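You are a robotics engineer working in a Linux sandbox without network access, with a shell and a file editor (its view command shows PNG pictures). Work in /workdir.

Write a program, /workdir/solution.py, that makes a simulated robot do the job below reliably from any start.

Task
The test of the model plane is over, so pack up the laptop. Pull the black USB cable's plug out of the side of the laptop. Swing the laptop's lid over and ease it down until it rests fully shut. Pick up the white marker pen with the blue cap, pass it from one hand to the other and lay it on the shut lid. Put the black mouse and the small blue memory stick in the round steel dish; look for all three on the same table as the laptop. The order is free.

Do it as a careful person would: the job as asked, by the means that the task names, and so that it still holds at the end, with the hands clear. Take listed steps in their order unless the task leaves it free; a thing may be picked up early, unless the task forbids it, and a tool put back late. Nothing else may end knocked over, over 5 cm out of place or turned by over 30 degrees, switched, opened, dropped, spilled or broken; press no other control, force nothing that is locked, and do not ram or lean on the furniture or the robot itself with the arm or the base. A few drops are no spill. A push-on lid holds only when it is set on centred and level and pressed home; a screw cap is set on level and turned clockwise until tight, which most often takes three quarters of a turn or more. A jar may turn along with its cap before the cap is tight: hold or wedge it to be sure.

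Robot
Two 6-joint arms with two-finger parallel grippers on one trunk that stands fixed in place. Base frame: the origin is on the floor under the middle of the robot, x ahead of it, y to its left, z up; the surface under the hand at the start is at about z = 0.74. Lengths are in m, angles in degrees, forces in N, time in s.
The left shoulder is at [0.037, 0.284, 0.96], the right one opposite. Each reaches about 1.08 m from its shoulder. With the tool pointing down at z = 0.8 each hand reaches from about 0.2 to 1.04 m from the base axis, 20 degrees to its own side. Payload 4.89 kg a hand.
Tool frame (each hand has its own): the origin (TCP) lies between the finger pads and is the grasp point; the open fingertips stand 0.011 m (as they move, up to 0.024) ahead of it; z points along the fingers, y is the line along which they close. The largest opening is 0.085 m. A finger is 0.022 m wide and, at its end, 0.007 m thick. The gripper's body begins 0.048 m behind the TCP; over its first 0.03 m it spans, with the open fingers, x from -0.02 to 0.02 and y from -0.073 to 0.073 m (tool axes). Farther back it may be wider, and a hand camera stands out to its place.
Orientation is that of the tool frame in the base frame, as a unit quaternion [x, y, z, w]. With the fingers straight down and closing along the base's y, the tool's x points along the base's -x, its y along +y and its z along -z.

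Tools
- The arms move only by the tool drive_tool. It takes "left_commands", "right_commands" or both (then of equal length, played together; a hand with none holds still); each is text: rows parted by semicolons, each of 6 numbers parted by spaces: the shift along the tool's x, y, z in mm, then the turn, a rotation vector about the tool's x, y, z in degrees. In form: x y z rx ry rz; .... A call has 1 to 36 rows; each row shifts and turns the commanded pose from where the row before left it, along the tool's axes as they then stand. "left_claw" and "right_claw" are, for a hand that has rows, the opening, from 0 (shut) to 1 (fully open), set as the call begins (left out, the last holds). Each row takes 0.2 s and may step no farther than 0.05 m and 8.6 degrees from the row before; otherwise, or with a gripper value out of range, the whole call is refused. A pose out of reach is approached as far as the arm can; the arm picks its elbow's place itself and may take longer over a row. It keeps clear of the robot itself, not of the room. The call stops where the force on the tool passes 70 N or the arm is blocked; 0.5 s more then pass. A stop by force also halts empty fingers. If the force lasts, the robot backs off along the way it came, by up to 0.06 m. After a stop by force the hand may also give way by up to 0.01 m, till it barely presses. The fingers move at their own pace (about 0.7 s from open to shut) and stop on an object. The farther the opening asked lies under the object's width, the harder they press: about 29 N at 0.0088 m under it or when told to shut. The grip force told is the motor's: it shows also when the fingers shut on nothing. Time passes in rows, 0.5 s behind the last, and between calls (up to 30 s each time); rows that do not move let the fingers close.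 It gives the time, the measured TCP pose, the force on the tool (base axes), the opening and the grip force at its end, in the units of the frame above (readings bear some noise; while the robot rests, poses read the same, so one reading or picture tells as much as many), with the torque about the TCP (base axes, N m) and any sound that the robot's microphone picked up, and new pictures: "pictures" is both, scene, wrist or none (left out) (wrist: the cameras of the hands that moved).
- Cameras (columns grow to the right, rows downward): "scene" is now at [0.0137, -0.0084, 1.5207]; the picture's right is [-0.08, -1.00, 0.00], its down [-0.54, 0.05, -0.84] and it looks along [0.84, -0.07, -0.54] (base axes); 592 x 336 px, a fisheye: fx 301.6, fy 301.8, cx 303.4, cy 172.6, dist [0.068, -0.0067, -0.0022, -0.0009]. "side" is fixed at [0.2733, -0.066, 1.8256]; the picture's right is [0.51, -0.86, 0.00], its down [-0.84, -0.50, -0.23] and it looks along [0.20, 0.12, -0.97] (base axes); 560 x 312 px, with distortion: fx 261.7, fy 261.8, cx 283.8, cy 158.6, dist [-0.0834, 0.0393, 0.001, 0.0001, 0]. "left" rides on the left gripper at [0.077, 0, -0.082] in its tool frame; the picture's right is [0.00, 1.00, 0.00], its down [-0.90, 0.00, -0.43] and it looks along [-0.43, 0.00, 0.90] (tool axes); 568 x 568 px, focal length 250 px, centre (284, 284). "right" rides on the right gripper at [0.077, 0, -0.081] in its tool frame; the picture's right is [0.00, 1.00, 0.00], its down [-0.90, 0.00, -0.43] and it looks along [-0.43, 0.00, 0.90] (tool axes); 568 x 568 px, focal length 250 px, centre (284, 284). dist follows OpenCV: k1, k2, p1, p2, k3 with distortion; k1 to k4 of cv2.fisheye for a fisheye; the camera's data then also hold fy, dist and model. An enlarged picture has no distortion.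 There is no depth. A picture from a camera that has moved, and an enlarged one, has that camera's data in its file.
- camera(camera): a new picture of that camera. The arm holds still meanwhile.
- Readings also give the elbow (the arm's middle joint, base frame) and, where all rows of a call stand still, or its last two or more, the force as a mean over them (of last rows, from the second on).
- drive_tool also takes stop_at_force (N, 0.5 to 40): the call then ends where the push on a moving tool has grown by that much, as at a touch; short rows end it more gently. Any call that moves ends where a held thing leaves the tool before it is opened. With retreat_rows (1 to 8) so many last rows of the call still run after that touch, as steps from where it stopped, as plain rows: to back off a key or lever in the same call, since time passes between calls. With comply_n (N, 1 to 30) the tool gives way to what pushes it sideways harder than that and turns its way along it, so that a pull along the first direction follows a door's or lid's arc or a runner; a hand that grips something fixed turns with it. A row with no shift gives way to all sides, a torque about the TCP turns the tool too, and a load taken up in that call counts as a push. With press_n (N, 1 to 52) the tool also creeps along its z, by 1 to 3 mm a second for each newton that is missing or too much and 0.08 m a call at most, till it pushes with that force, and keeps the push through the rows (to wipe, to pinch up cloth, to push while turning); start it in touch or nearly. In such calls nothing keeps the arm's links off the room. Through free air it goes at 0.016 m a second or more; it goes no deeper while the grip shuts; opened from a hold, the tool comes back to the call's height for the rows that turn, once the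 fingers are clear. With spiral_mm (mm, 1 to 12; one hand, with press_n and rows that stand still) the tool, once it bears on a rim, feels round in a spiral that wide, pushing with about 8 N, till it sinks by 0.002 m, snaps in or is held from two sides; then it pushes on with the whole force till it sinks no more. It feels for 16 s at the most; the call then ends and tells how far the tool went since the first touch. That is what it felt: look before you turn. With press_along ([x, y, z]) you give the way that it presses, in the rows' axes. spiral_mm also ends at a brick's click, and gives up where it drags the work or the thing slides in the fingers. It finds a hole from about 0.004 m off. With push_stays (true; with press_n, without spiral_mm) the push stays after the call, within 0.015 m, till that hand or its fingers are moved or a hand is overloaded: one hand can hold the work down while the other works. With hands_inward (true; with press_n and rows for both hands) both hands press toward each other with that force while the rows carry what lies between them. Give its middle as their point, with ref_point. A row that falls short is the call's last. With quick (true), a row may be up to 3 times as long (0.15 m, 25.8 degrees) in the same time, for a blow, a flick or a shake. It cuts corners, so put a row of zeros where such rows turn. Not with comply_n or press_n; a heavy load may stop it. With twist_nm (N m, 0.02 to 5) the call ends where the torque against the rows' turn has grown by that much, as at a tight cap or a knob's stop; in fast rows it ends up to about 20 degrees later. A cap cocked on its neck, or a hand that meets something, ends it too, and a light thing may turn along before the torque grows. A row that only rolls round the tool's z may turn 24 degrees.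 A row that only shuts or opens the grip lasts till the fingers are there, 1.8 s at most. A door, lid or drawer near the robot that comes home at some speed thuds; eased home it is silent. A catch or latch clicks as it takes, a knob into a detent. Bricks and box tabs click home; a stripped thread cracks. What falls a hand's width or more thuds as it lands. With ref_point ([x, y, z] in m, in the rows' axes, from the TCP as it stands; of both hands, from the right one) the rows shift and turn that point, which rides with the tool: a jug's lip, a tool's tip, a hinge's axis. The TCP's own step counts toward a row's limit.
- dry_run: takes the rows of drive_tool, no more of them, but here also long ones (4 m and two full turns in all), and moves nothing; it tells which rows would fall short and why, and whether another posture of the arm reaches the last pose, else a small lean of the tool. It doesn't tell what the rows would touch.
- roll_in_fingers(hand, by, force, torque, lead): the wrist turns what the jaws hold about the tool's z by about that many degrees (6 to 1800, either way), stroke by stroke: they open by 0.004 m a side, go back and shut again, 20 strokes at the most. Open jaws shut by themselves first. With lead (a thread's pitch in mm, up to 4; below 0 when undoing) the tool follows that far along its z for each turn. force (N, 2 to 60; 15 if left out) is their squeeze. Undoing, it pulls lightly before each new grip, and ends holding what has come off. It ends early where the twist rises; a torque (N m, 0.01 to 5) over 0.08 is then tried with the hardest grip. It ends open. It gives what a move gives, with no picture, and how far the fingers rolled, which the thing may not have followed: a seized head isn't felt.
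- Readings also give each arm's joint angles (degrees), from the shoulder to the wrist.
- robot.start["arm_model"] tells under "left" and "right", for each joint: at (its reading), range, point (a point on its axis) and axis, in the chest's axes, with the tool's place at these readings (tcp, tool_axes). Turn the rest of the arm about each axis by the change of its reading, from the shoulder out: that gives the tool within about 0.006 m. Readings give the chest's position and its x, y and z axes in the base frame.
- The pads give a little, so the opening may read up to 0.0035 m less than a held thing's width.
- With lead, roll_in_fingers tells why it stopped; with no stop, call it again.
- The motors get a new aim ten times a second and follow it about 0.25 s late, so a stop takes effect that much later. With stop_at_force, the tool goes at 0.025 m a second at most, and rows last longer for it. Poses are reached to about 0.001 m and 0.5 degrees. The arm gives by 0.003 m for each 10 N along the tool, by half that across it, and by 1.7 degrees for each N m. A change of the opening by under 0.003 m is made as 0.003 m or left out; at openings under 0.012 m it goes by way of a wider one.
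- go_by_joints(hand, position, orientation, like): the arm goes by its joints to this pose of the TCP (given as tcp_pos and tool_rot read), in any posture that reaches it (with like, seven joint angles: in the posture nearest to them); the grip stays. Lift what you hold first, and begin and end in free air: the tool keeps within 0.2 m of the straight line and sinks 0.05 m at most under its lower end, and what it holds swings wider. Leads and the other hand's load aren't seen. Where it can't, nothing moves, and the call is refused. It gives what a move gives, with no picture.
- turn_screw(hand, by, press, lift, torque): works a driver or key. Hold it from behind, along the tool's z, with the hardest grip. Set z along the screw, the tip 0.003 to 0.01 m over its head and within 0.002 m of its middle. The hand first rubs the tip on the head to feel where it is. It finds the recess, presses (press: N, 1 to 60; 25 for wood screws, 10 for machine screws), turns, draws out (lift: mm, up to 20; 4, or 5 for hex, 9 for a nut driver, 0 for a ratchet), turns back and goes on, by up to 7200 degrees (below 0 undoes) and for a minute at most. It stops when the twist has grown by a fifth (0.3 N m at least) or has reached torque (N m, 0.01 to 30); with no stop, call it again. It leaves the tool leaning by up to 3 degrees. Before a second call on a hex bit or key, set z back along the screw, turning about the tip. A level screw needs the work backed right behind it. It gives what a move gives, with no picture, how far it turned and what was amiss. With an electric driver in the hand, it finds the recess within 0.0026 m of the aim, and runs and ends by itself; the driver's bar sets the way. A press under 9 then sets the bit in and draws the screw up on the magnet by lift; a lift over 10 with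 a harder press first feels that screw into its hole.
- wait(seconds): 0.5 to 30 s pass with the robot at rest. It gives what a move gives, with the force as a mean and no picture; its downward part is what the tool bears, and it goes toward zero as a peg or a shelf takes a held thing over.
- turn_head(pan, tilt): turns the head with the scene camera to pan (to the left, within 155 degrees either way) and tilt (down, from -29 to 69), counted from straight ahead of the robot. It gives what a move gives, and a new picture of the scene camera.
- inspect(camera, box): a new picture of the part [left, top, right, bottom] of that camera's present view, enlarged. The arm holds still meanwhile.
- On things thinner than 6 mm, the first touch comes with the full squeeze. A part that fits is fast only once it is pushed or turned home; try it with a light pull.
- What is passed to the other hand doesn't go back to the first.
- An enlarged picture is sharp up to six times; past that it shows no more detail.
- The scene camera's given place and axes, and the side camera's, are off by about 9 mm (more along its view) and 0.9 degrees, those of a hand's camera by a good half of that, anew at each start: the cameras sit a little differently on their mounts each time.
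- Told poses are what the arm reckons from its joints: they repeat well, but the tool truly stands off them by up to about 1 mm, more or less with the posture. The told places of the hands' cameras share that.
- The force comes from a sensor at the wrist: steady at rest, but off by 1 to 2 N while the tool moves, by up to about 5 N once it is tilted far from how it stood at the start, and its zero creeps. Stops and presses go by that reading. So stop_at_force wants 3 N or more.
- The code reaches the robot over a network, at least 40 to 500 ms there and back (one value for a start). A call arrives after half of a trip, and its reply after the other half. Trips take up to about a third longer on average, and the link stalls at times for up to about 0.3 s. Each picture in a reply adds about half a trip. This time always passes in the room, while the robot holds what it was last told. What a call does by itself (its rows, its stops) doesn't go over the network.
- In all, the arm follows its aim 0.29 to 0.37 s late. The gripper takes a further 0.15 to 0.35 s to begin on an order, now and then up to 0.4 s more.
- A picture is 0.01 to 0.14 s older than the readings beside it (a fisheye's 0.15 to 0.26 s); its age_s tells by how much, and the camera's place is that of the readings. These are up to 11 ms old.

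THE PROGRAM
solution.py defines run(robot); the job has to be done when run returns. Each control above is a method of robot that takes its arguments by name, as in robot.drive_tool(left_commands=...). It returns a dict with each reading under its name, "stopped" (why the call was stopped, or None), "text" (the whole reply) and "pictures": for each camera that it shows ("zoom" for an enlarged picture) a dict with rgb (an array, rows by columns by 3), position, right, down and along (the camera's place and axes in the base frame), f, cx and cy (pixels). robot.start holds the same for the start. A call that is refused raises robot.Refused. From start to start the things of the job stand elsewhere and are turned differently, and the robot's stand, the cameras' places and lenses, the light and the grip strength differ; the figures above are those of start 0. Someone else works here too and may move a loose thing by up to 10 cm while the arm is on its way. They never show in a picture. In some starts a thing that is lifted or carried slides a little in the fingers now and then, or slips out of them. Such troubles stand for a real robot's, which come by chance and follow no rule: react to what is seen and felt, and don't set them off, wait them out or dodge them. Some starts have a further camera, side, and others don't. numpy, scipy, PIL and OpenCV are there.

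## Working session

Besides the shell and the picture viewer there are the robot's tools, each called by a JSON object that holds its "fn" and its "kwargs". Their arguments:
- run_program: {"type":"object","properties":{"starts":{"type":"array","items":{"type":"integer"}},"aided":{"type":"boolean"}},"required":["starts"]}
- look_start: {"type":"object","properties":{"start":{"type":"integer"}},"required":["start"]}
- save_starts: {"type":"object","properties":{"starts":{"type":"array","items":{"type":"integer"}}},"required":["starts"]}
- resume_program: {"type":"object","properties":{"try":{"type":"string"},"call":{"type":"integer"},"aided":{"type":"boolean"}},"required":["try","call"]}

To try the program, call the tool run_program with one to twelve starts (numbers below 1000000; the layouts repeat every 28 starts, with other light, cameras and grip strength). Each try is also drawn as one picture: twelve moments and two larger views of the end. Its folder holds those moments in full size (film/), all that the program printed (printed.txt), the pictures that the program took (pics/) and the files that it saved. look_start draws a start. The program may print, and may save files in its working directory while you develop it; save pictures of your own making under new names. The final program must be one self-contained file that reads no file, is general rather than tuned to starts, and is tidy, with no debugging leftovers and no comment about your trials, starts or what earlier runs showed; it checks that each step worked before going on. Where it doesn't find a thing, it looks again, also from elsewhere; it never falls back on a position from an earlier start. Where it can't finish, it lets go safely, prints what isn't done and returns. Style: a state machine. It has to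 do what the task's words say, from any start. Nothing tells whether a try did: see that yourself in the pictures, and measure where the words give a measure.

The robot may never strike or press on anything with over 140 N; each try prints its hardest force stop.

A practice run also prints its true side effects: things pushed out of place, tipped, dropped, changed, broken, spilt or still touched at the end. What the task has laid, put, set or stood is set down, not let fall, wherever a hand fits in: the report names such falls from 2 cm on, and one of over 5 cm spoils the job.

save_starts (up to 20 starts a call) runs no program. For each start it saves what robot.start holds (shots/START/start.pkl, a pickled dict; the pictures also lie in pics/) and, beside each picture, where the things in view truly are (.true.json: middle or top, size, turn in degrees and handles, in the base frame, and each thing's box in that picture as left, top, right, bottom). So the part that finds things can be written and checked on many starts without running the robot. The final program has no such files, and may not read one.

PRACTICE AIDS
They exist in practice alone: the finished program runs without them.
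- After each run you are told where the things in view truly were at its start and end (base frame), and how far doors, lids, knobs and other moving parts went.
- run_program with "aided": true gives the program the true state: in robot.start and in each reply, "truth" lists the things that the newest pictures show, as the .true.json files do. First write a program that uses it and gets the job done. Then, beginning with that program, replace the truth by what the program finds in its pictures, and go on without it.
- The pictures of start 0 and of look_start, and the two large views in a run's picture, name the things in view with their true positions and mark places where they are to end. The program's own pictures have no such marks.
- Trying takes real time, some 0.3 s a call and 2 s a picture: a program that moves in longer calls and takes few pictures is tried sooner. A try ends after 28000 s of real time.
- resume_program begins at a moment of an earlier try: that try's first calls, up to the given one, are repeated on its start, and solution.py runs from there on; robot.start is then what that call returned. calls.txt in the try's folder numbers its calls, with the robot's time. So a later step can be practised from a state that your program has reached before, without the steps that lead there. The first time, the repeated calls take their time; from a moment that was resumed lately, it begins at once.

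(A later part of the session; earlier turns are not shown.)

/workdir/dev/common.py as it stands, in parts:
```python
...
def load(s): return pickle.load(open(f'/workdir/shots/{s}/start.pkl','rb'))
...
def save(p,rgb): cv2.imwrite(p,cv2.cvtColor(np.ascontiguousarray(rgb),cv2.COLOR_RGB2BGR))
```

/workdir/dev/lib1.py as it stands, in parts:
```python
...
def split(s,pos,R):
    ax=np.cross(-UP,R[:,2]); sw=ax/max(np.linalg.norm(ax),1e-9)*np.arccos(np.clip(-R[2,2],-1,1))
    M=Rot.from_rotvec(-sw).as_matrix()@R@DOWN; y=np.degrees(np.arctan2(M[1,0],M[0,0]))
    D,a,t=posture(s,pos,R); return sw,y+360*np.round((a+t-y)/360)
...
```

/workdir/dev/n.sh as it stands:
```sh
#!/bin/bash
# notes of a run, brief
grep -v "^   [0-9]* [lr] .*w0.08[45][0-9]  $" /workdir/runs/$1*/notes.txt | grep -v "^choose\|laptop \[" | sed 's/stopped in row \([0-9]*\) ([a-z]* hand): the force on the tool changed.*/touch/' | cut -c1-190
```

View /workdir/dev/v/a.png

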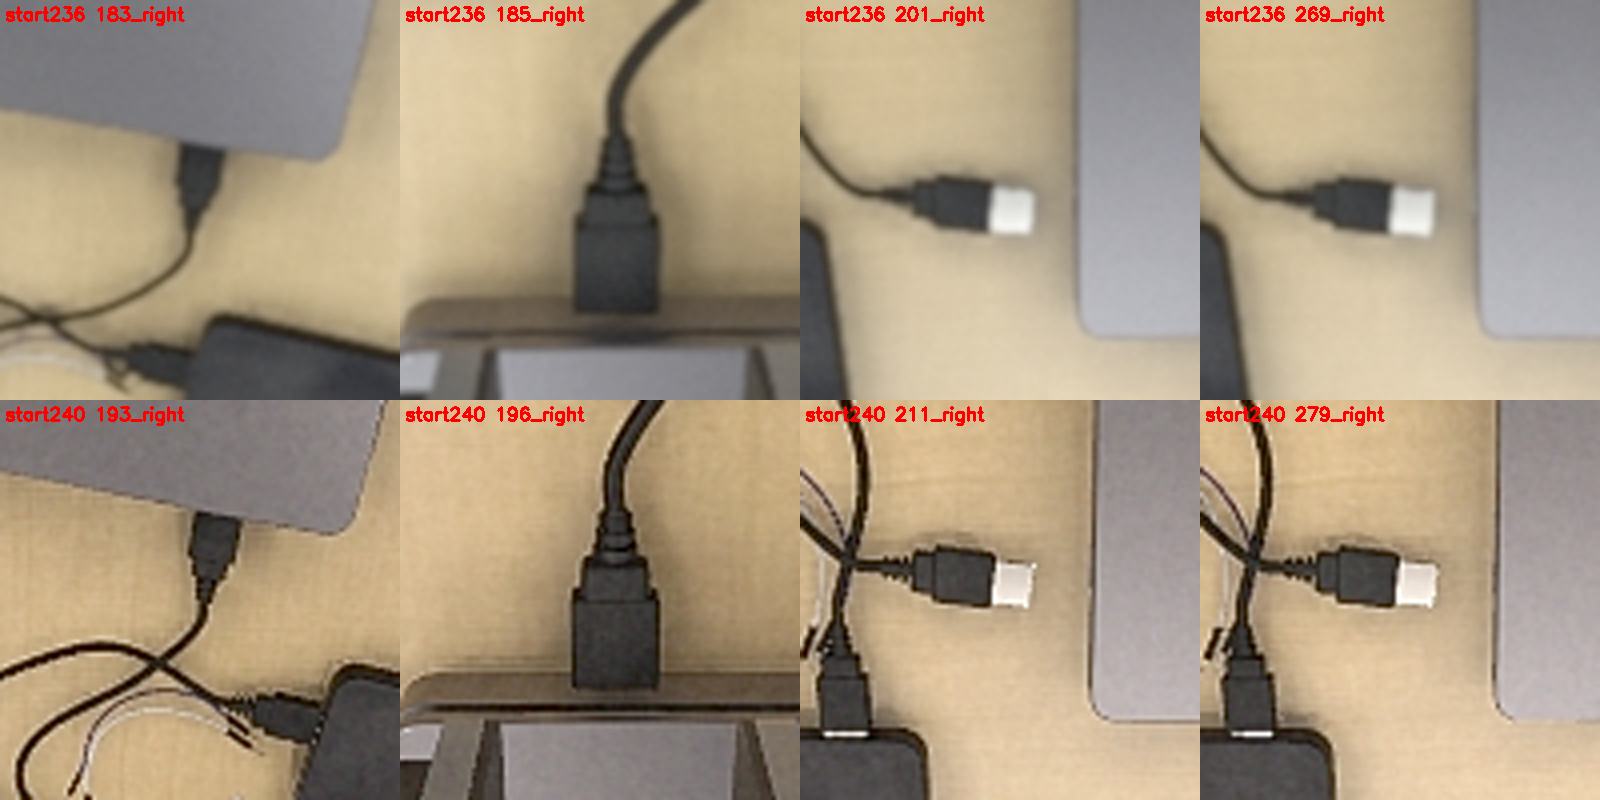

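View /workdir/runs/034_start237/film.png

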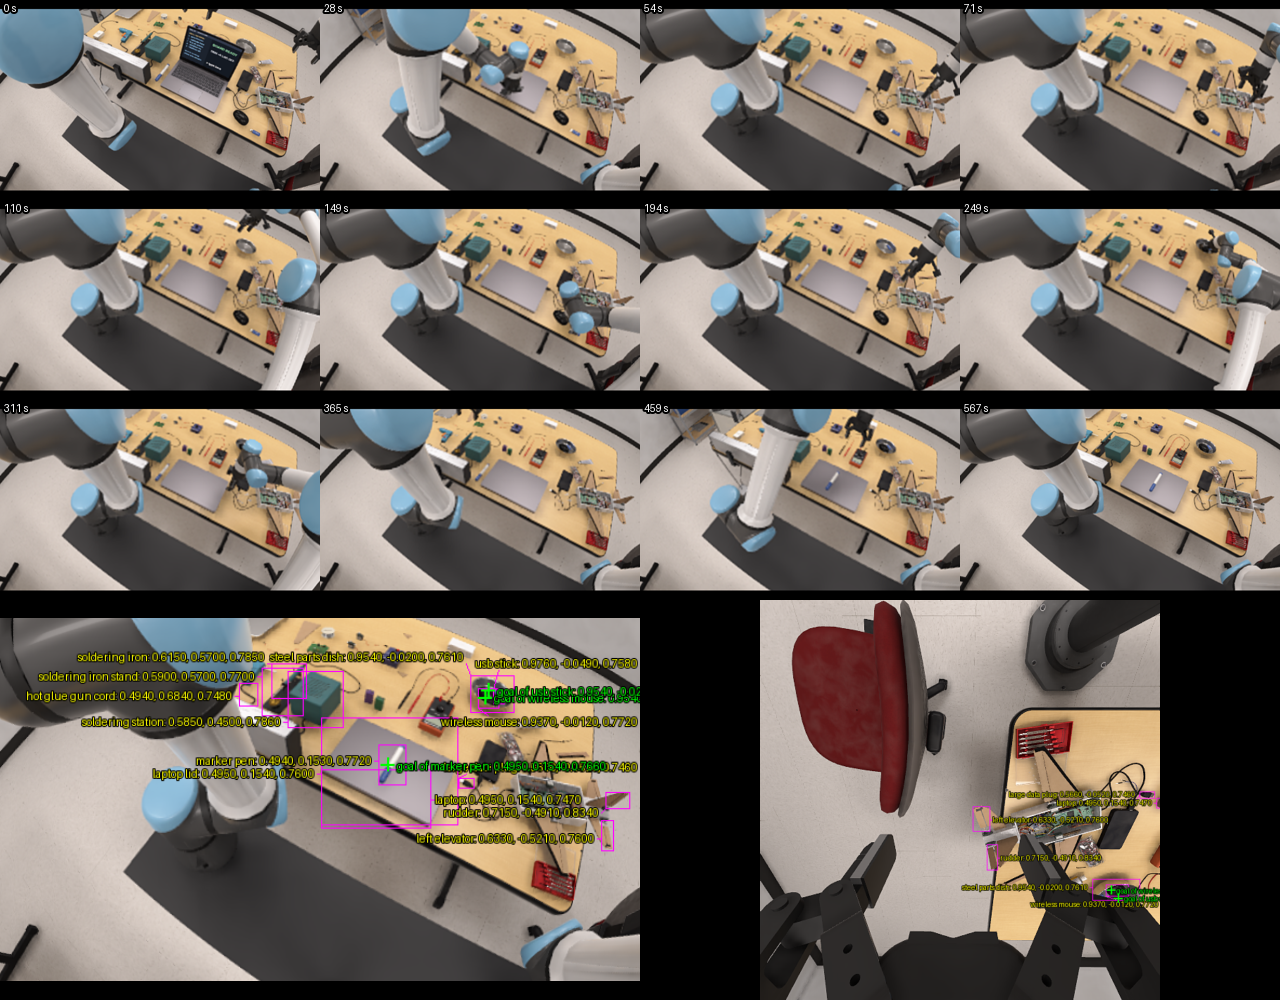

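{"fn": "run_program", "kwargs": {"starts": [243,244,245,246,247,248,249], "aided": false}}

```text
start 243: the program ran to its end; ended at 522 s after 249 calls; force stops 0; side effects: none; picture: runs/035_start243/film.png
truly, at the start (base frame, m): large data plug middle [0.533, -0.081, 0.748], turned -9.0 degrees; laptop lid middle [0.632, 0.076, 0.859], turned to 108.1 degrees (shut 0.0, open 130.0); marker pen middle [0.52, 0.3, 0.749], turned -180.0 degrees; laptop middle [0.492, 0.098, 0.747], turned 81.0 degrees; wireless mouse middle [0.486, -0.191, 0.758], turned 69.0 degrees; dish top [0.96, -0.065, 0.754], turned 90.0 degrees; usb stick middle [0.45, -0.29, 0.744], turned 90.0 degrees; steel parts dish middle [0.96, -0.065, 0.761], turned 90.0 degrees; soldering station plug middle [0.472, 0.4, 0.818], turned 90.0 degrees; ctrl key middle [0.503, 0.23, 0.756], slid to -0.0 (shut 0.0, open 0.001); shift key middle [0.522, 0.216, 0.756], slid to -0.0 (shut 0.0, open 0.001); fn key middle [0.5, 0.209, 0.756], slid to -0.0 (shut 0.0, open 0.001); caps key middle [0.541, 0.218, 0.756], slid to -0.0 (shut 0.0, open 0.001); menu key middle [0.497, 0.191, 0.756], slid to -0.0 (shut 0.0, open 0.001); letter z key middle [0.517, 0.186, 0.756], slid to -0.0 (shut 0.0, open 0.001); letter a key middle [0.537, 0.192, 0.756], slid to -0.0 (shut 0.0, open 0.001)
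truly, at the end (base frame, m): large data plug middle [0.523, -0.118, 0.745], turned -8.0 degrees; laptop lid middle [0.492, 0.098, 0.76], turned to -0.0 degrees (shut 0.0, open 130.0); marker pen middle [0.49, 0.094, 0.77], turned 171.0 degrees; laptop middle [0.492, 0.098, 0.747], turned 81.0 degrees; wireless mouse middle [0.944, -0.056, 0.772], turned 38.0 degrees; dish top [0.96, -0.065, 0.754], turned 90.0 degrees; usb stick middle [0.977, -0.097, 0.758], turned -143.0 degrees; steel parts dish middle [0.96, -0.065, 0.761], turned 90.0 degrees; hot glue gun plug middle [0.472, 0.65, 0.818], turned 90.0 degrees; hot glue gun cord middle [0.544, 0.634, 0.748]; short flat screwdriver middle [0.462, -0.441, 0.747], turned 98.0 degrees; long cross-head screwdriver middle [0.449, -0.433, 0.748], turned 98.0 degrees; short cross-head screwdriver middle [0.472, -0.435, 0.747], turned 98.0 degrees; narrow flat screwdriver middle [0.482, -0.426, 0.748], turned 98.0 degrees; wide flat screwdriver middle [0.494, -0.424, 0.748], turned 98.0 degrees; left aileron middle [0.557, -0.415, 0.768], turned to -0.0 degrees (shut 0.0, open 30.0)
truly, parts that move: laptop lid turns from 0 (shut) to 130 (open) degrees: 108.1 at the start, -0 to 108.1 on the way, -0 at the end; ctrl key slides from 0 (shut) to 1 (open) mm: -0 at the start, -0 to -0 on the way, -0 at the end; shift key slides from 0 (shut) to 1 (open) mm: -0 at the start, -0 to -0 on the way, -0 at the end; fn key slides from 0 (shut) to 1 (open) mm: -0 at the start, -0 to -0 on the way, -0 at the end; caps key slides from 0 (shut) to 1 (open) mm: -0 at the start, -0 to -0 on the way, -0 at the end; menu key slides from 0 (shut) to 1 (open) mm: -0 at the start, -0 to -0 on the way, -0 at the end; letter z key slides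 from 0 (shut) to 1 (open) mm: -0 at the start, -0 to -0 on the way, -0 at the end; letter a key slides from 0 (shut) to 1 (open) mm: -0 at the start, -0 to -0 on the way, -0 at the end
GRASP: the memory stick no longer lies where it was
The laptop is packed up.

start 244: the program ran to its end; ended at 447 s after 217 calls; force stops 0; side effects: none; picture: runs/035_start244/film.png
truly, at the start (base frame, m): large data plug middle [0.513, -0.067, 0.748], turned 0.0 degrees; laptop lid middle [0.587, 0.103, 0.859], turned to 108.0 degrees (shut 0.0, open 130.0); marker pen middle [0.498, 0.301, 0.749], turned 8.0 degrees; laptop middle [0.445, 0.103, 0.747], turned 90.0 degrees; wireless mouse middle [0.386, -0.191, 0.758], turned 69.0 degrees; dish top [0.945, -0.053, 0.754], turned 11.0 degrees; usb stick middle [0.35, -0.29, 0.744], turned 90.0 degrees; steel parts dish middle [0.945, -0.053, 0.761], turned 11.0 degrees; small data plug middle [0.562, -0.229, 0.754], turned -159.0 degrees; right mouse button middle [0.404, -0.172, 0.764], slid to -0.0 (shut 0.0, open 0.001); usb data cable middle [0.495, -0.166, 0.746]; cross servo horn middle [0.52, -0.208, 0.742], turned 112.0 degrees; servo power cable middle [0.471, -0.172, 0.746]; cross servo horn middle [0.549, -0.182, 0.742], turned 130.0 degrees; mouse wheel middle [0.396, -0.166, 0.761], turned to -0.0 degrees (shut 0.0, open 360.0); left mouse button middle [0.385, -0.165, 0.764], slid to -0.0 (shut 0.0, open 0.001)
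truly, at the end (base frame, m): large data plug middle [0.515, -0.101, 0.746], turned -7.0 degrees; laptop lid middle [0.445, 0.103, 0.76], turned to -0.0 degrees (shut 0.0, open 130.0); marker pen middle [0.447, 0.104, 0.772], turned 0.0 degrees; laptop middle [0.445, 0.103, 0.747], turned 90.0 degrees; wireless mouse middle [0.932, -0.042, 0.772], turned -142.0 degrees; dish top [0.945, -0.053, 0.754], turned 12.0 degrees; usb stick middle [0.962, -0.084, 0.758], turned -141.0 degrees; steel parts dish middle [0.945, -0.053, 0.761], turned 12.0 degrees; hot glue gun plug middle [0.372, 0.65, 0.818], turned 90.0 degrees; soldering station plug middle [0.372, 0.4, 0.818], turned 90.0 degrees; rudder middle [0.665, -0.541, 0.834], turned to 0.0 degrees (shut 0.0, open 30.0); soldering iron middle [0.565, 0.52, 0.785], turned -180.0 degrees; hot glue gun cord middle [0.444, 0.634, 0.748]; left elevator middle [0.583, -0.571, 0.76], turned to -0.0 degrees (shut 0.0, open 30.0); soldering iron stand middle [0.54, 0.52, 0.77], turned 90.0 degrees; soldering station middle [0.535, 0.4, 0.786], turned 90.0 degrees
truly, parts that move: laptop lid turns from 0 (shut) to 130 (open) degrees: 108 at the start, -0 to 108 on the way, -0 at the end; right mouse button slides from 0 (shut) to 1 (open) mm: -0 at the start, -0 to -0 on the way, -0 at the end; mouse wheel turns from 0 (shut) to 360 (open) degrees: -0 at the start, -0 to -0 on the way, -0 at the end; left mouse button slides from 0 (shut) to 1 (open) mm: -0 at the start, -0 to -0 on the way, -0 at the end; rudder turns from 0 (shut) to 30 (open) degrees: 0 at the start, 0 to 0 on the way, 0 at the end; left elevator turns from 0 (shut) to 30 (open) degrees: -0 at the start, -0 to -0 on the way, -0 at the end; left aileron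 turns from 0 (shut) to 30 (open) degrees: -0 at the start, -0 to -0 on the way, -0 at the end; multimeter dial turns from -60 (shut) to 60 (open) degrees: -60 at the start, -60 to -60 on the way, -60 at the end
The laptop is packed up.

start 245: the program ran to its end; ended at 566 s after 250 calls; force stops 0; side effects: none; picture: runs/035_start245/film.png
truly, at the start (base frame, m): large data plug middle [0.572, -0.027, 0.749], turned -7.0 degrees; laptop lid middle [0.665, 0.134, 0.859], turned to 108.1 degrees (shut 0.0, open 130.0); marker pen middle [0.47, 0.35, 0.749], turned -180.0 degrees; laptop middle [0.524, 0.15, 0.747], turned 83.0 degrees; wireless mouse middle [0.436, -0.141, 0.758], turned 69.0 degrees; dish top [0.946, -0.009, 0.754], turned -74.0 degrees; usb stick middle [0.4, -0.24, 0.744], turned 90.0 degrees; steel parts dish middle [0.946, -0.009, 0.761], turned -74.0 degrees; soldering station plug middle [0.422, 0.45, 0.818], turned 90.0 degrees; soldering station middle [0.585, 0.45, 0.786], turned 90.0 degrees; caps key middle [0.568, 0.272, 0.756], slid to -0.0 (shut 0.0, open 0.001); ctrl key middle [0.529, 0.282, 0.756], slid to -0.0 (shut 0.0, open 0.001); shift key middle [0.549, 0.269, 0.756], slid to -0.0 (shut 0.0, open 0.001); tab key middle [0.588, 0.273, 0.756], slid to -0.0 (shut 0.0, open 0.001); esc key middle [0.607, 0.275, 0.756], slid to -0.0 (shut 0.0, open 0.001); fn key middle [0.527, 0.262, 0.756], slid to -0.0 (shut 0.0, open 0.001)
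truly, at the end (base frame, m): large data plug middle [0.569, -0.064, 0.745], turned -12.0 degrees; laptop lid middle [0.524, 0.15, 0.76], turned to -0.0 degrees (shut 0.0, open 130.0); marker pen middle [0.527, 0.149, 0.772], turned -7.0 degrees; laptop middle [0.524, 0.15, 0.747], turned 83.0 degrees; wireless mouse middle [0.929, -0.001, 0.772], turned 41.0 degrees; dish top [0.946, -0.009, 0.754], turned -74.0 degrees; usb stick middle [0.965, -0.041, 0.758], turned -139.0 degrees; steel parts dish middle [0.946, -0.009, 0.761], turned -74.0 degrees; hot glue gun plug middle [0.422, 0.7, 0.818], turned 90.0 degrees; soldering station plug middle [0.422, 0.45, 0.818], turned 90.0 degrees; soldering station middle [0.585, 0.45, 0.786], turned 90.0 degrees; soldering iron middle [0.615, 0.57, 0.785], turned -180.0 degrees; hot glue gun cord middle [0.494, 0.684, 0.748]; soldering station cord middle [0.469, 0.445, 0.752]; soldering iron stand middle [0.59, 0.57, 0.77], turned 90.0 degrees; rudder middle [0.715, -0.491, 0.834], turned to 0.0 degrees (shut 0.0, open 30.0)
truly, parts that move: laptop lid turns from 0 (shut) to 130 (open) degrees: 108.1 at the start, -0 to 108.1 on the way, -0 at the end; caps key slides from 0 (shut) to 1 (open) mm: -0 at the start, -0 to -0 on the way, -0 at the end; ctrl key slides from 0 (shut) to 1 (open) mm: -0 at the start, -0 to -0 on the way, -0 at the end; shift key slides from 0 (shut) to 1 (open) mm: -0 at the start, -0 to -0 on the way, -0 at the end; tab key slides from 0 (shut) to 1 (open) mm: -0 at the start, -0 to -0 on the way, -0 at the end; esc key slides from 0 (shut) to 1 (open) mm: -0 at the start, -0 to -0 on the way, -0 at the end; fn key slides from 0 (shut) to 1 (open) mm: -0 at the start, -0 to -0 on the way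, -0 at the end; rudder turns from 0 (shut) to 30 (open) degrees: 0 at the start, 0 to 0 on the way, 0 at the end
GRASP: the marker no longer lies where it was
The laptop is packed up.

start 246: the program ran to its end; ended at 442 s after 217 calls; force stops 0; side effects: none; picture: runs/035_start246/film.png
truly, at the start (base frame, m): large data plug middle [0.468, -0.078, 0.748], turned 1.0 degrees; laptop lid middle [0.538, 0.094, 0.859], turned to 108.1 degrees (shut 0.0, open 130.0); marker pen middle [0.42, 0.3, 0.749], turned -180.0 degrees; laptop middle [0.396, 0.091, 0.747], turned 91.0 degrees; wireless mouse middle [0.386, -0.191, 0.758], turned 69.0 degrees; dish top [0.917, -0.051, 0.754], turned 10.0 degrees; usb stick middle [0.35, -0.29, 0.744], turned 90.0 degrees; steel parts dish middle [0.917, -0.051, 0.761], turned 10.0 degrees; purple nine volt battery middle [0.65, 0.275, 0.764], turned 100.0 degrees; green nine volt battery middle [0.64, 0.235, 0.764], turned 90.0 degrees; soldering heat dial middle [0.603, 0.42, 0.788], turned to -100.0 degrees (shut -100.0, open 100.0); soldering station middle [0.535, 0.4, 0.786], turned 90.0 degrees; black test probe middle [0.71, 0.18, 0.744], turned -180.0 degrees; small data plug middle [0.562, -0.229, 0.754], turned -159.0 degrees; soldering iron cord middle [0.693, 0.422, 0.748]; esc key middle [0.461, 0.226, 0.756], slid to -0.0 (shut 0.0, open 0.001)
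truly, at the end (base frame, m): large data plug middle [0.466, -0.107, 0.745], turned 0.0 degrees; laptop lid middle [0.396, 0.091, 0.76], turned to -0.0 degrees (shut 0.0, open 130.0); marker pen middle [0.395, 0.086, 0.77], turned -176.0 degrees; laptop middle [0.396, 0.091, 0.747], turned 91.0 degrees; wireless mouse middle [0.903, -0.039, 0.772], turned -140.0 degrees; dish top [0.917, -0.051, 0.754], turned 10.0 degrees; usb stick middle [0.935, -0.083, 0.758], turned -140.0 degrees; steel parts dish middle [0.917, -0.051, 0.761], turned 10.0 degrees; hot glue gun plug middle [0.372, 0.65, 0.818], turned 90.0 degrees; soldering station plug middle [0.372, 0.4, 0.818], turned 90.0 degrees; rudder middle [0.665, -0.541, 0.834], turned to 0.0 degrees (shut 0.0, open 30.0); soldering iron middle [0.565, 0.52, 0.785], turned -180.0 degrees; hot glue gun cord middle [0.444, 0.634, 0.748]; left elevator middle [0.583, -0.571, 0.76], turned to -0.0 degrees (shut 0.0, open 30.0); soldering iron stand middle [0.54, 0.52, 0.77], turned 90.0 degrees; soldering station middle [0.535, 0.4, 0.786], turned 90.0 degrees
truly, parts that move: laptop lid turns from 0 (shut) to 130 (open) degrees: 108.1 at the start, -0 to 108.1 on the way, -0 at the end; soldering heat dial turns from -100 (shut) to 100 (open) degrees: -100 at the start, -100 to -100 on the way, -100 at the end; esc key slides from 0 (shut) to 1 (open) mm: -0 at the start, -0 to -0 on the way, -0 at the end; rudder turns from 0 (shut) to 30 (open) degrees: 0 at the start, 0 to 0 on the way, 0 at the end; left elevator turns from 0 (shut) to 30 (open) degrees: -0 at the start, -0 to -0 on the way, -0 at the end; left aileron turns from 0 (shut) to 30 (open) degrees: -0 at the start, -0 to -0 on the way, -0 at the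 end; multimeter dial turns from -60 (shut) to 60 (open) degrees: -60 at the start, -60 to -60 on the way, -60 at the end; space key slides from 0 (shut) to 1 (open) mm: -0 at the start, -0 to -0 on the way, -0 at the end
The laptop is packed up.

start 247: the program ran to its end; ended at 510 s after 250 calls; force stops 0; side effects: none; picture: runs/035_start247/film.png
truly, at the start (base frame, m): large data plug middle [0.611, -0.063, 0.748], turned 10.0 degrees; laptop lid middle [0.654, 0.117, 0.859], turned to 108.1 degrees (shut 0.0, open 130.0); marker pen middle [0.477, 0.308, 0.749], turned 169.0 degrees; laptop middle [0.514, 0.093, 0.747], turned 100.0 degrees; wireless mouse middle [0.486, -0.191, 0.758], turned 69.0 degrees; dish top [0.96, -0.065, 0.754], turned 90.0 degrees; usb stick middle [0.45, -0.29, 0.744], turned 90.0 degrees; steel parts dish middle [0.96, -0.065, 0.761], turned 90.0 degrees; soldering station plug middle [0.472, 0.4, 0.818], turned 90.0 degrees; caps key middle [0.522, 0.223, 0.756], slid to -0.0 (shut 0.0, open 0.001); shift key middle [0.504, 0.215, 0.756], slid to -0.0 (shut 0.0, open 0.001); tab key middle [0.54, 0.229, 0.756], slid to -0.0 (shut 0.0, open 0.001); letter a key middle [0.527, 0.196, 0.756], slid to -0.0 (shut 0.0, open 0.001); ctrl key middle [0.482, 0.221, 0.756], slid to -0.0 (shut 0.0, open 0.001); letter q key middle [0.544, 0.205, 0.756], slid to -0.0 (shut 0.0, open 0.001); fn key middle [0.485, 0.201, 0.756], slid to -0.0 (shut 0.0, open 0.001)
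truly, at the end (base frame, m): large data plug middle [0.62, -0.097, 0.745], turned -1.0 degrees; laptop lid middle [0.514, 0.093, 0.76], turned to -0.0 degrees (shut 0.0, open 130.0); marker pen middle [0.515, 0.09, 0.772], turned 9.0 degrees; laptop middle [0.514, 0.093, 0.747], turned 100.0 degrees; wireless mouse middle [0.943, -0.06, 0.772], turned 36.0 degrees; dish top [0.96, -0.066, 0.754], turned 90.0 degrees; usb stick middle [0.98, -0.101, 0.758], turned 38.0 degrees; steel parts dish middle [0.96, -0.066, 0.761], turned 90.0 degrees; soldering station plug middle [0.472, 0.4, 0.818], turned 90.0 degrees; hot glue gun cord middle [0.544, 0.634, 0.748]; short flat screwdriver middle [0.462, -0.441, 0.747], turned 98.0 degrees; long cross-head screwdriver middle [0.449, -0.433, 0.748], turned 98.0 degrees; short cross-head screwdriver middle [0.472, -0.435, 0.747], turned 98.0 degrees; narrow flat screwdriver middle [0.482, -0.426, 0.748], turned 98.0 degrees; wide flat screwdriver middle [0.494, -0.424, 0.748], turned 98.0 degrees; left aileron middle [0.557, -0.415, 0.768], turned to -0.0 degrees (shut 0.0, open 30.0)
truly, parts that move: laptop lid turns from 0 (shut) to 130 (open) degrees: 108.1 at the start, -0 to 108.1 on the way, -0 at the end; caps key slides from 0 (shut) to 1 (open) mm: -0 at the start, -0 to -0 on the way, -0 at the end; shift key slides from 0 (shut) to 1 (open) mm: -0 at the start, -0 to -0 on the way, -0 at the end; tab key slides from 0 (shut) to 1 (open) mm: -0 at the start, -0 to -0 on the way, -0 at the end; letter a key slides from 0 (shut) to 1 (open) mm: -0 at the start, -0 to -0 on the way, -0 at the end; ctrl key slides from 0 (shut) to 1 (open) mm: -0 at the start, -0 to -0 on the way, -0 at the end; letter q key slides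 from 0 (shut) to 1 (open) mm: -0 at the start, -0 to -0 on the way, -0 at the end; fn key slides from 0 (shut) to 1 (open) mm: -0 at the start, -0 to -0 on the way, -0 at the end
GRASP: the marker no longer lies where it was
The laptop is packed up.

start 248: the program ran to its end; ended at 503 s after 251 calls; force stops 0; side effects: none; picture: runs/035_start248/film.png
truly, at the start (base frame, m): large data plug middle [0.546, -0.091, 0.748], turned -2.0 degrees; laptop lid middle [0.627, 0.076, 0.859], turned to 108.1 degrees (shut 0.0, open 130.0); marker pen middle [0.407, 0.312, 0.749], turned 15.0 degrees; laptop middle [0.485, 0.082, 0.747], turned 88.0 degrees; wireless mouse middle [0.436, -0.191, 0.758], turned 69.0 degrees; dish top [0.964, -0.058, 0.754], turned -105.0 degrees; usb stick middle [0.4, -0.29, 0.744], turned 90.0 degrees; steel parts dish middle [0.964, -0.058, 0.761], turned -105.0 degrees; small data plug middle [0.612, -0.229, 0.754], turned -159.0 degrees; soldering station plug middle [0.422, 0.4, 0.818], turned 90.0 degrees; caps key middle [0.52, 0.207, 0.756], slid to -0.0 (shut 0.0, open 0.001); shift key middle [0.501, 0.203, 0.756], slid to -0.0 (shut 0.0, open 0.001); tab key middle [0.539, 0.209, 0.756], slid to -0.0 (shut 0.0, open 0.001); letter a key middle [0.519, 0.18, 0.756], slid to -0.0 (shut 0.0, open 0.001); ctrl key middle [0.481, 0.214, 0.756], slid to -0.0 (shut 0.0, open 0.001); letter q key middle [0.538, 0.185, 0.756], slid to -0.0 (shut 0.0, open 0.001)
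truly, at the end (base frame, m): large data plug middle [0.548, -0.126, 0.745], turned -7.0 degrees; laptop lid middle [0.485, 0.082, 0.76], turned to -0.0 degrees (shut 0.0, open 130.0); marker pen middle [0.484, 0.082, 0.772], turned -3.0 degrees; laptop middle [0.485, 0.082, 0.747], turned 88.0 degrees; wireless mouse middle [0.953, -0.047, 0.772], turned -143.0 degrees; dish top [0.964, -0.058, 0.754], turned -105.0 degrees; usb stick middle [0.984, -0.091, 0.758], turned 38.0 degrees; steel parts dish middle [0.964, -0.058, 0.761], turned -105.0 degrees; soldering station plug middle [0.422, 0.4, 0.818], turned 90.0 degrees; hot glue gun cord middle [0.494, 0.634, 0.748]; soldering iron middle [0.615, 0.52, 0.785], turned -180.0 degrees; left aileron middle [0.507, -0.415, 0.768], turned to -0.0 degrees (shut 0.0, open 30.0); rudder middle [0.715, -0.541, 0.834], turned to 0.0 degrees (shut 0.0, open 30.0); short flat screwdriver middle [0.412, -0.441, 0.747], turned 98.0 degrees; short cross-head screwdriver middle [0.422, -0.435, 0.747], turned 98.0 degrees; narrow flat screwdriver middle [0.432, -0.426, 0.748], turned 98.0 degrees
truly, parts that move: laptop lid turns from 0 (shut) to 130 (open) degrees: 108.1 at the start, -0 to 108.1 on the way, -0 at the end; caps key slides from 0 (shut) to 1 (open) mm: -0 at the start, -0 to -0 on the way, -0 at the end; shift key slides from 0 (shut) to 1 (open) mm: -0 at the start, -0 to -0 on the way, -0 at the end; tab key slides from 0 (shut) to 1 (open) mm: -0 at the start, -0 to -0 on the way, -0 at the end; letter a key slides from 0 (shut) to 1 (open) mm: -0 at the start, -0 to -0 on the way, -0 at the end; ctrl key slides from 0 (shut) to 1 (open) mm: -0 at the start, -0 to -0 on the way, -0 at the end; letter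 q key slides from 0 (shut) to 1 (open) mm: -0 at the start, -0 to -0 on the way, -0 at the end; left aileron turns from 0 (shut) to 30 (open) degrees: -0 at the start, -0 to -0 on the way, -0 at the end
LIFT: the marker slipped out of the left hand
The laptop is packed up.

start 249: the program ran to its end; ended at 466 s after 217 calls; force stops 0; side effects: none; picture: runs/035_start249/film.png
truly, at the start (base frame, m): large data plug middle [0.613, -0.117, 0.748], turned 0.0 degrees; laptop lid middle [0.687, 0.053, 0.859], turned to 108.0 degrees (shut 0.0, open 130.0); marker pen middle [0.531, 0.441, 0.749], turned -90.0 degrees; laptop middle [0.545, 0.053, 0.747], turned 90.0 degrees; wireless mouse middle [0.486, -0.241, 0.758], turned 69.0 degrees; dish top [0.98, -0.087, 0.754], turned -1.0 degrees; usb stick middle [0.45, -0.34, 0.744], turned 90.0 degrees; steel parts dish middle [0.98, -0.087, 0.761], turned -1.0 degrees; right mouse button middle [0.504, -0.222, 0.764], slid to -0.0 (shut 0.0, open 0.001); left mouse button middle [0.485, -0.215, 0.764], slid to -0.0 (shut 0.0, open 0.001); servo power cable middle [0.571, -0.222, 0.746]; usb data cable middle [0.595, -0.216, 0.746]; white jumper wire middle [0.597, -0.2, 0.741]; blue jumper wire middle [0.597, -0.192, 0.741]; cross servo horn middle [0.62, -0.258, 0.742], turned 112.0 degrees; right arrow key middle [0.535, -0.077, 0.756], slid to -0.0 (shut 0.0, open 0.001)
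truly, at the end (base frame, m): large data plug middle [0.614, -0.152, 0.746], turned -7.0 degrees; laptop lid middle [0.545, 0.053, 0.76], turned to -0.0 degrees (shut 0.0, open 130.0); marker pen middle [0.545, 0.05, 0.77], turned -176.0 degrees; laptop middle [0.545, 0.053, 0.747], turned 90.0 degrees; wireless mouse middle [0.964, -0.076, 0.772], turned 36.0 degrees; dish top [0.979, -0.086, 0.754], turned -1.0 degrees; usb stick middle [0.996, -0.118, 0.758], turned 37.0 degrees; steel parts dish middle [0.979, -0.086, 0.761], turned -1.0 degrees; soldering station plug middle [0.472, 0.35, 0.818], turned 90.0 degrees; short flat screwdriver middle [0.462, -0.491, 0.747], turned 98.0 degrees; long cross-head screwdriver middle [0.449, -0.483, 0.748], turned 98.0 degrees; short cross-head screwdriver middle [0.472, -0.485, 0.747], turned 98.0 degrees; hot glue gun cord middle [0.544, 0.584, 0.748]; narrow flat screwdriver middle [0.482, -0.476, 0.748], turned 98.0 degrees; left aileron middle [0.557, -0.465, 0.768], turned to -0.0 degrees (shut 0.0, open 30.0); wide flat screwdriver middle [0.494, -0.474, 0.748], turned 98.0 degrees
truly, parts that move: laptop lid turns from 0 (shut) to 130 (open) degrees: 108 at the start, -0 to 108 on the way, -0 at the end; right mouse button slides from 0 (shut) to 1 (open) mm: -0 at the start, -0 to -0 on the way, -0 at the end; left mouse button slides from 0 (shut) to 1 (open) mm: -0 at the start, -0 to -0 on the way, -0 at the end; right arrow key slides from 0 (shut) to 1 (open) mm: -0 at the start, -0 to -0 on the way, -0 at the end; left aileron turns from 0 (shut) to 30 (open) degrees: -0 at the start, -0 to -0 on the way, -0 at the end; screwdriver case lid turns from 0 (shut) to 180 (open) degrees: 180 at the start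, 180 to 180 on the way, 180 at the end; multimeter dial turns from -60 (shut) to 60 (open) degrees: -60 at the start, -60 to -60 on the way, -60 at the end; seven key slides from 0 (shut) to 1 (open) mm: -0 at the start, -0 to -0 on the way, -0 at the end
The laptop is packed up.
```

```bash
cd /workdir/dev; cat resumetail.py; cat build.py; cat > t44.py <<'EOF'
# the taker's picture at the hand-over (the last picture from a strongly rolled camera), and the last dish picture
import sys, glob, json, numpy as np, cv2
from PIL import Image
tiles=[]
for folder in sorted(glob.glob('/workdir/runs/03[45]_start*')):
    hit=None
    for f in sorted(glob.glob(folder+'/pics/*.json')):
        d=json.load(open(f))
        if abs(d['right'][2])>0.6 and d['position'][2]<1.05: hit=f
    im=np.array(Image.open(hit[:-5]+'.png').convert('RGB').resize((284,284))) if hit else np.zeros((284,284,3),np.uint8)
    cv2.putText(im,folder[-3:]+' '+(hit.split('/')[-1][:-5] if hit else 'none'),(5,20),0,0.6,(255,0,0),2)
    tiles.append(im)
while len(tiles)%5: tiles.append(np.zeros_like(tiles[0]))
Image.fromarray(np.vstack([np.hstack(tiles[i:i+5]) for i in range(0,len(tiles),5)])).save('v/a.png')
EOF
python3 t44.py
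```

```text
# ---- dev only: resume with the mouse as the only chore
_spy_init=Spy.__init__
def _resume_spy(s,robot):
    _spy_init(s,robot)
    s.start=dict(robot.start); s.start['pictures']={h:robot.camera(camera=h)['pictures'][h] for h in('left','right')}
    s.log=[('start',{},s.start)]
Spy.__init__=_resume_spy
_init=Job.__init__
def _resume_init(job,robot):
    _init(job,robot)
    job.recover()
    job.laptop,_=job.find_laptop(); job.todo=[MOUSE]; job.handled={MOUSE}; job.hands={MOUSE:job.right}
    for c in (PLUG,MARKER,STICK): CHORES.pop(c,None)
    job.hand=job.right; job.last_seen[DISH]=np.array(DISH_AT); job.last_seen[MOUSE]=np.array(MOUSE_AT)
Job.__init__=_resume_init
DISH_AT=[0.993,-0.064,0.74]; MOUSE_AT=[0.54,0.046,0.74]
import sys
parts=[open('/workdir/dev/'+f).read().strip('\n') for f in('p1_geometry.py','p2_vision.py','p3_hand.py','p4_job.py')]
src='\n\n\n'.join(parts)+'\n'
open('/workdir/dev/sol.py','w').write(src)
if 'dev' in sys.argv: src+=open('/workdir/dev/devtail.py').read()
if 'drop' in sys.argv: src+=open('/workdir/dev/droptail.py').read()
if 'resume' in sys.argv: src+=open('/workdir/dev/resumetail.py').read()
if 'marker' in sys.argv: src+=open('/workdir/dev/markertail.py').read()
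if len(sys.argv)>1: open('/workdir/solution.py','w').write(src)
```

View /workdir/dev/v/a.png

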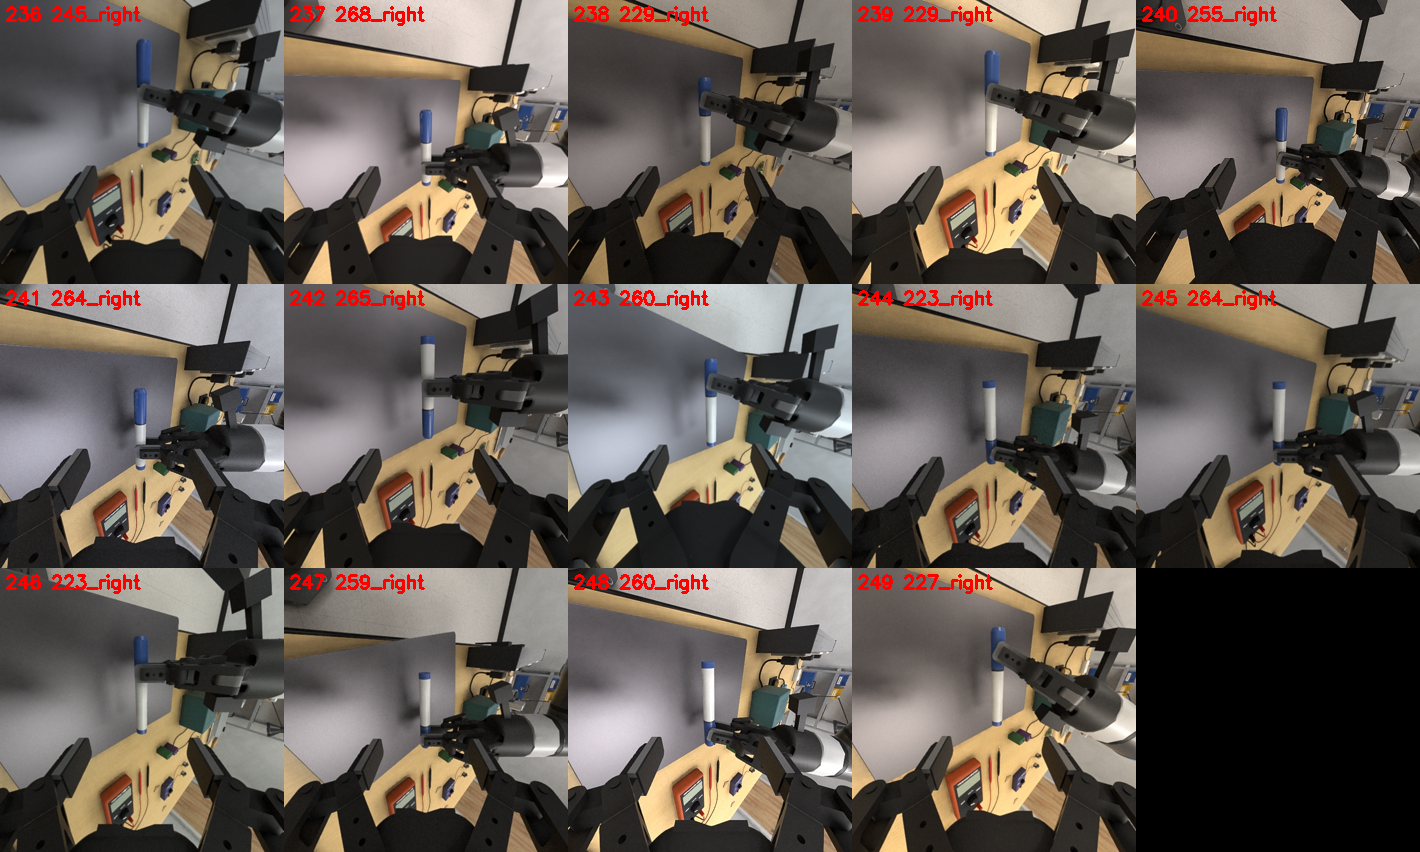

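```bash
cd /workdir/dev; cp ../solution.py final_e886.py; sed -i 's/^DISH_AT=.*/DISH_AT=[1.025,-0.052,0.74]; MOUSE_AT=[0.825,-0.04,0.74]/' resumetail.py; tail -1 resumetail.py; python3 build.py dev resume; ls -d ../runs/026_start213; wc -l ../runs/026_start213/calls.txt
```

```text
DISH_AT=[1.025,-0.052,0.74]; MOUSE_AT=[0.825,-0.04,0.74]
../runs/026_start213
288 ../runs/026_start213/calls.txt
```

{"fn": "resume_program", "kwargs": {"try": "026_start213", "call": 240, "aided": false}}

```text
start 213: the program ran to its end; ended at 869 s after 132 calls; force stops 0; side effects: none; picture: runs/036_start213/film.png
truly, at the start (base frame, m): large data plug middle [0.663, -0.067, 0.748], turned 0.0 degrees; laptop lid middle [0.737, 0.103, 0.859], turned to 108.0 degrees (shut 0.0, open 130.0); marker pen middle [0.57, 0.3, 0.749], turned -180.0 degrees; laptop middle [0.595, 0.103, 0.747], turned 90.0 degrees; wireless mouse middle [0.536, -0.191, 0.758], turned 69.0 degrees; dish top [1.025, -0.052, 0.754], turned -179.0 degrees; usb stick middle [0.5, -0.29, 0.744], turned 90.0 degrees; steel parts dish middle [1.025, -0.052, 0.761], turned -179.0 degrees; soldering station plug middle [0.522, 0.4, 0.818], turned 90.0 degrees; soldering station middle [0.685, 0.4, 0.786], turned 90.0 degrees; ctrl key middle [0.585, 0.235, 0.756], slid to -0.0 (shut 0.0, open 0.001); shift key middle [0.606, 0.225, 0.756], slid to -0.0 (shut 0.0, open 0.001); fn key middle [0.585, 0.215, 0.756], slid to -0.0 (shut 0.0, open 0.001); caps key middle [0.625, 0.23, 0.756], slid to -0.0 (shut 0.0, open 0.001); left mouse button middle [0.535, -0.165, 0.764], slid to -0.0 (shut 0.0, open 0.001); right mouse button middle [0.554, -0.172, 0.764], slid to -0.0 (shut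 0.0, open 0.001)
truly, at the end (base frame, m): large data plug middle [0.663, -0.067, 0.748], turned 0.0 degrees; laptop lid middle [0.595, 0.103, 0.76], turned to -0.0 degrees (shut 0.0, open 130.0); marker pen middle [0.57, 0.3, 0.749], turned -180.0 degrees; laptop middle [0.595, 0.103, 0.747], turned 90.0 degrees; wireless mouse middle [1.031, -0.069, 0.772], turned 37.0 degrees; dish top [1.025, -0.052, 0.754], turned -179.0 degrees; usb stick middle [1.0, -0.025, 0.763], turned 37.0 degrees; steel parts dish middle [1.025, -0.052, 0.761], turned -179.0 degrees; long cross-head screwdriver middle [0.499, -0.433, 0.748], turned 98.0 degrees; short flat screwdriver middle [0.512, -0.441, 0.747], turned 98.0 degrees; short cross-head screwdriver middle [0.522, -0.435, 0.747], turned 98.0 degrees; hot glue gun cord middle [0.594, 0.634, 0.748]; narrow flat screwdriver middle [0.532, -0.426, 0.748], turned 98.0 degrees; wide flat screwdriver middle [0.544, -0.424, 0.748], turned 98.0 degrees; screwdriver case middle [0.519, -0.424, 0.747], turned 98.0 degrees; left aileron middle [0.607, -0.415, 0.768], turned to -0.0 degrees (shut 0.0, open 30.0)
truly, parts that move: laptop lid turns from 0 (shut) to 130 (open) degrees: 108 at the start, -0 to 108 on the way, -0 at the end; ctrl key slides from 0 (shut) to 1 (open) mm: -0 at the start, -0 to -0 on the way, -0 at the end; shift key slides from 0 (shut) to 1 (open) mm: -0 at the start, -0 to -0 on the way, -0 at the end; fn key slides from 0 (shut) to 1 (open) mm: -0 at the start, -0 to -0 on the way, -0 at the end; caps key slides from 0 (shut) to 1 (open) mm: -0 at the start, -0 to -0 on the way, -0 at the end; left mouse button slides from 0 (shut) to 1 (open) mm: -0 at the start, -0 to 0.8 on the way, -0 at the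 end; right mouse button slides from 0 (shut) to 1 (open) mm: -0 at the start, -0 to 0.8 on the way, -0 at the end; tab key slides from 0 (shut) to 1 (open) mm: -0 at the start, -0 to -0 on the way, -0 at the end
The laptop is packed up.
```

```bash
cd /workdir/dev; ./n.sh 036 2>/dev/null | cut -c1-170 | head -60; python3 build.py final; md5sum ../solution.py final_e886.py; cmp ../solution.py ../runs/035_start249/solution.py && echo "same as the tried file"; awk 'length>120' ../solution.py | wc -l; grep -n -i "open(\|pickle\|truth\|imwrite\|\.save(" ../solution.py; python3 -m pyflakes ../solution.py 2>&1 | head
```

```text
search call 3
  seen mouse [ 0.8295 -0.0463  0.7625] 68 s0.97 
survey call 12
  seen mouse [ 0.8252 -0.0417  0.74  ] 68 s0.97 
grasp call 32
   33 r t606 p[0.8213, -0.0525, 0.8457] F[-1.2, -0.9, 1.7] w0.0749  
  close look mouse d[-0.2  0.5] yaw0.0 s0.97/0.97
   35 r t611 p[0.8207, -0.0534, 0.8048] F[-1.2, -2.1, 1.2] w0.0749 G 
  close look mouse d[0.  0.6] yaw-0.2 s0.96/0.97
   37 r t615 p[0.8208, -0.0533, 0.7639] F[-1.2, -1.6, 1.3] w0.0749 G 
   38 r t617 p[0.8206, -0.0533, 0.7639] F[-1.3, -1.3, 1.4] w0.0553  
  grip (np.float64(0.007), -35, 0, 0.075, 0.0)
lift call 38
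   39 r t619 p[0.8206, -0.0534, 0.7753] F[-1.3, -1.0, 0.2] w0.0553  
fetch call 39
   40 r t623 p[0.6007, 0.0255, 0.8013] F[-0.5, -1.2, -0.1] w0.0553  
lay call 40
   41 r t624 p[0.6011, 0.0265, 0.8115] F[-1.1, -0.7, 0.0] w0.0553  
   42 r t627 p[0.6014, 0.026, 0.7861] F[-1.4, -1.7, 1.5] w0.0556 G touch
   43 r t629 p[0.6014, 0.0261, 0.7861] F[-1.0, -1.0, 1.1] w0.0652  
   44 r t631 p[0.6006, 0.026, 0.8358] F[-1.0, -1.0, 0.6] w0.0652  
search call 44
   45 r t633 p[0.6014, 0.0264, 0.9603] F[-0.9, -1.4, 0.8] w0.0652  
  seen mouse [0.5945 0.0468 0.7625] 89 s0.89 
survey call 54
  seen mouse [0.6005 0.0391 0.7625] 91 s0.94 
turn_over call 73
   74 r t716 p[0.6003, 0.0391, 0.8303] F[-0.8, -1.1, 0.8] w0.0752  
   75 r t720 p[0.6002, 0.0391, 0.7909] F[-0.9, -0.9, 1.6] w0.0752 G 
   76 r t722 p[0.6003, 0.0389, 0.7911] F[-1.1, -1.0, 4.2] w0.0556  
   77 r t728 p[0.5705, 0.1177, 0.832] F[0.2, -0.3, -1.4] w0.0556  
   78 r t732 p[0.5703, 0.117, 0.801] F[0.4, -0.1, -0.3] w0.0556 G touch
   79 r t733 p[0.5703, 0.117, 0.801] F[0.0, -0.1, -0.2] w0.0652  
   80 r t736 p[0.5911, 0.1047, 0.8564] F[-0.5, 0.0, -0.8] w0.0652  
search call 80
   81 r t738 p[0.5846, 0.0977, 0.961] F[0.2, -0.1, -0.3] w0.0652  
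  seen mouse [0.5512 0.1384 0.7625] 155 s0.93 
survey call 90
  seen mouse [0.5589 0.1301 0.7625] 154 s0.93 
grasp call 109
   110 r t813 p[0.5685, 0.125, 0.868] F[0.5, 0.2, 0.6] w0.0752  
  close look mouse d[-0.6  0.6] yaw0.7 s0.94/0.93
   112 r t817 p[0.5695, 0.1247, 0.8274] F[0.3, 0.1, 0.9] w0.0752 G 
  close look mouse d[-1.6  0.9] yaw2.0 s0.94/0.93
   114 r t822 p[0.5702, 0.1243, 0.7869] F[0.3, 0.6, 0.9] w0.0752 G 
   115 r t824 p[0.5702, 0.1243, 0.787] F[-0.2, 0.5, 3.5] w0.0569  
  grip (np.float64(0.007), -35, 0, 0.075, 0.0)
lift call 115
   116 r t826 p[0.5699, 0.1241, 0.7982] F[0.1, 0.0, -1.1] w0.0569  
fetch call 116
   117 r t829 p[0.5965, 0.0308, 0.8015] F[-0.6, -0.4, 0.4] w0.0569  
stow call 117
   118 r t834 p[1.022, -0.0755, 0.8211] F[-1.5, -1.2, 0.2] w0.0569  
   120 r t839 p[1.0216, -0.0763, 0.7789] F[-1.2, -1.8, 1.8] w0.0569 G touch
   121 r t841 p[1.0215, -0.0762, 0.779] F[-1.3, -1.2, 2.0] w0.0661  
   122 r t843 p[1.022, -0.0765, 0.8286] F[-1.0, -1.7, 0.0] w0.0661  
verify call 122
   123 r t845 p[1.0223, -0.0754, 0.9593] F[-1.0, -1.8, 0.6] w0.0661  
review call 125
e88638753ae5fd39b7bc2f4521009da9  ../solution.py
e88638753ae5fd39b7bc2f4521009da9  final_e886.py
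same as the tried file
0
python3.13: No module named pyflakes
```

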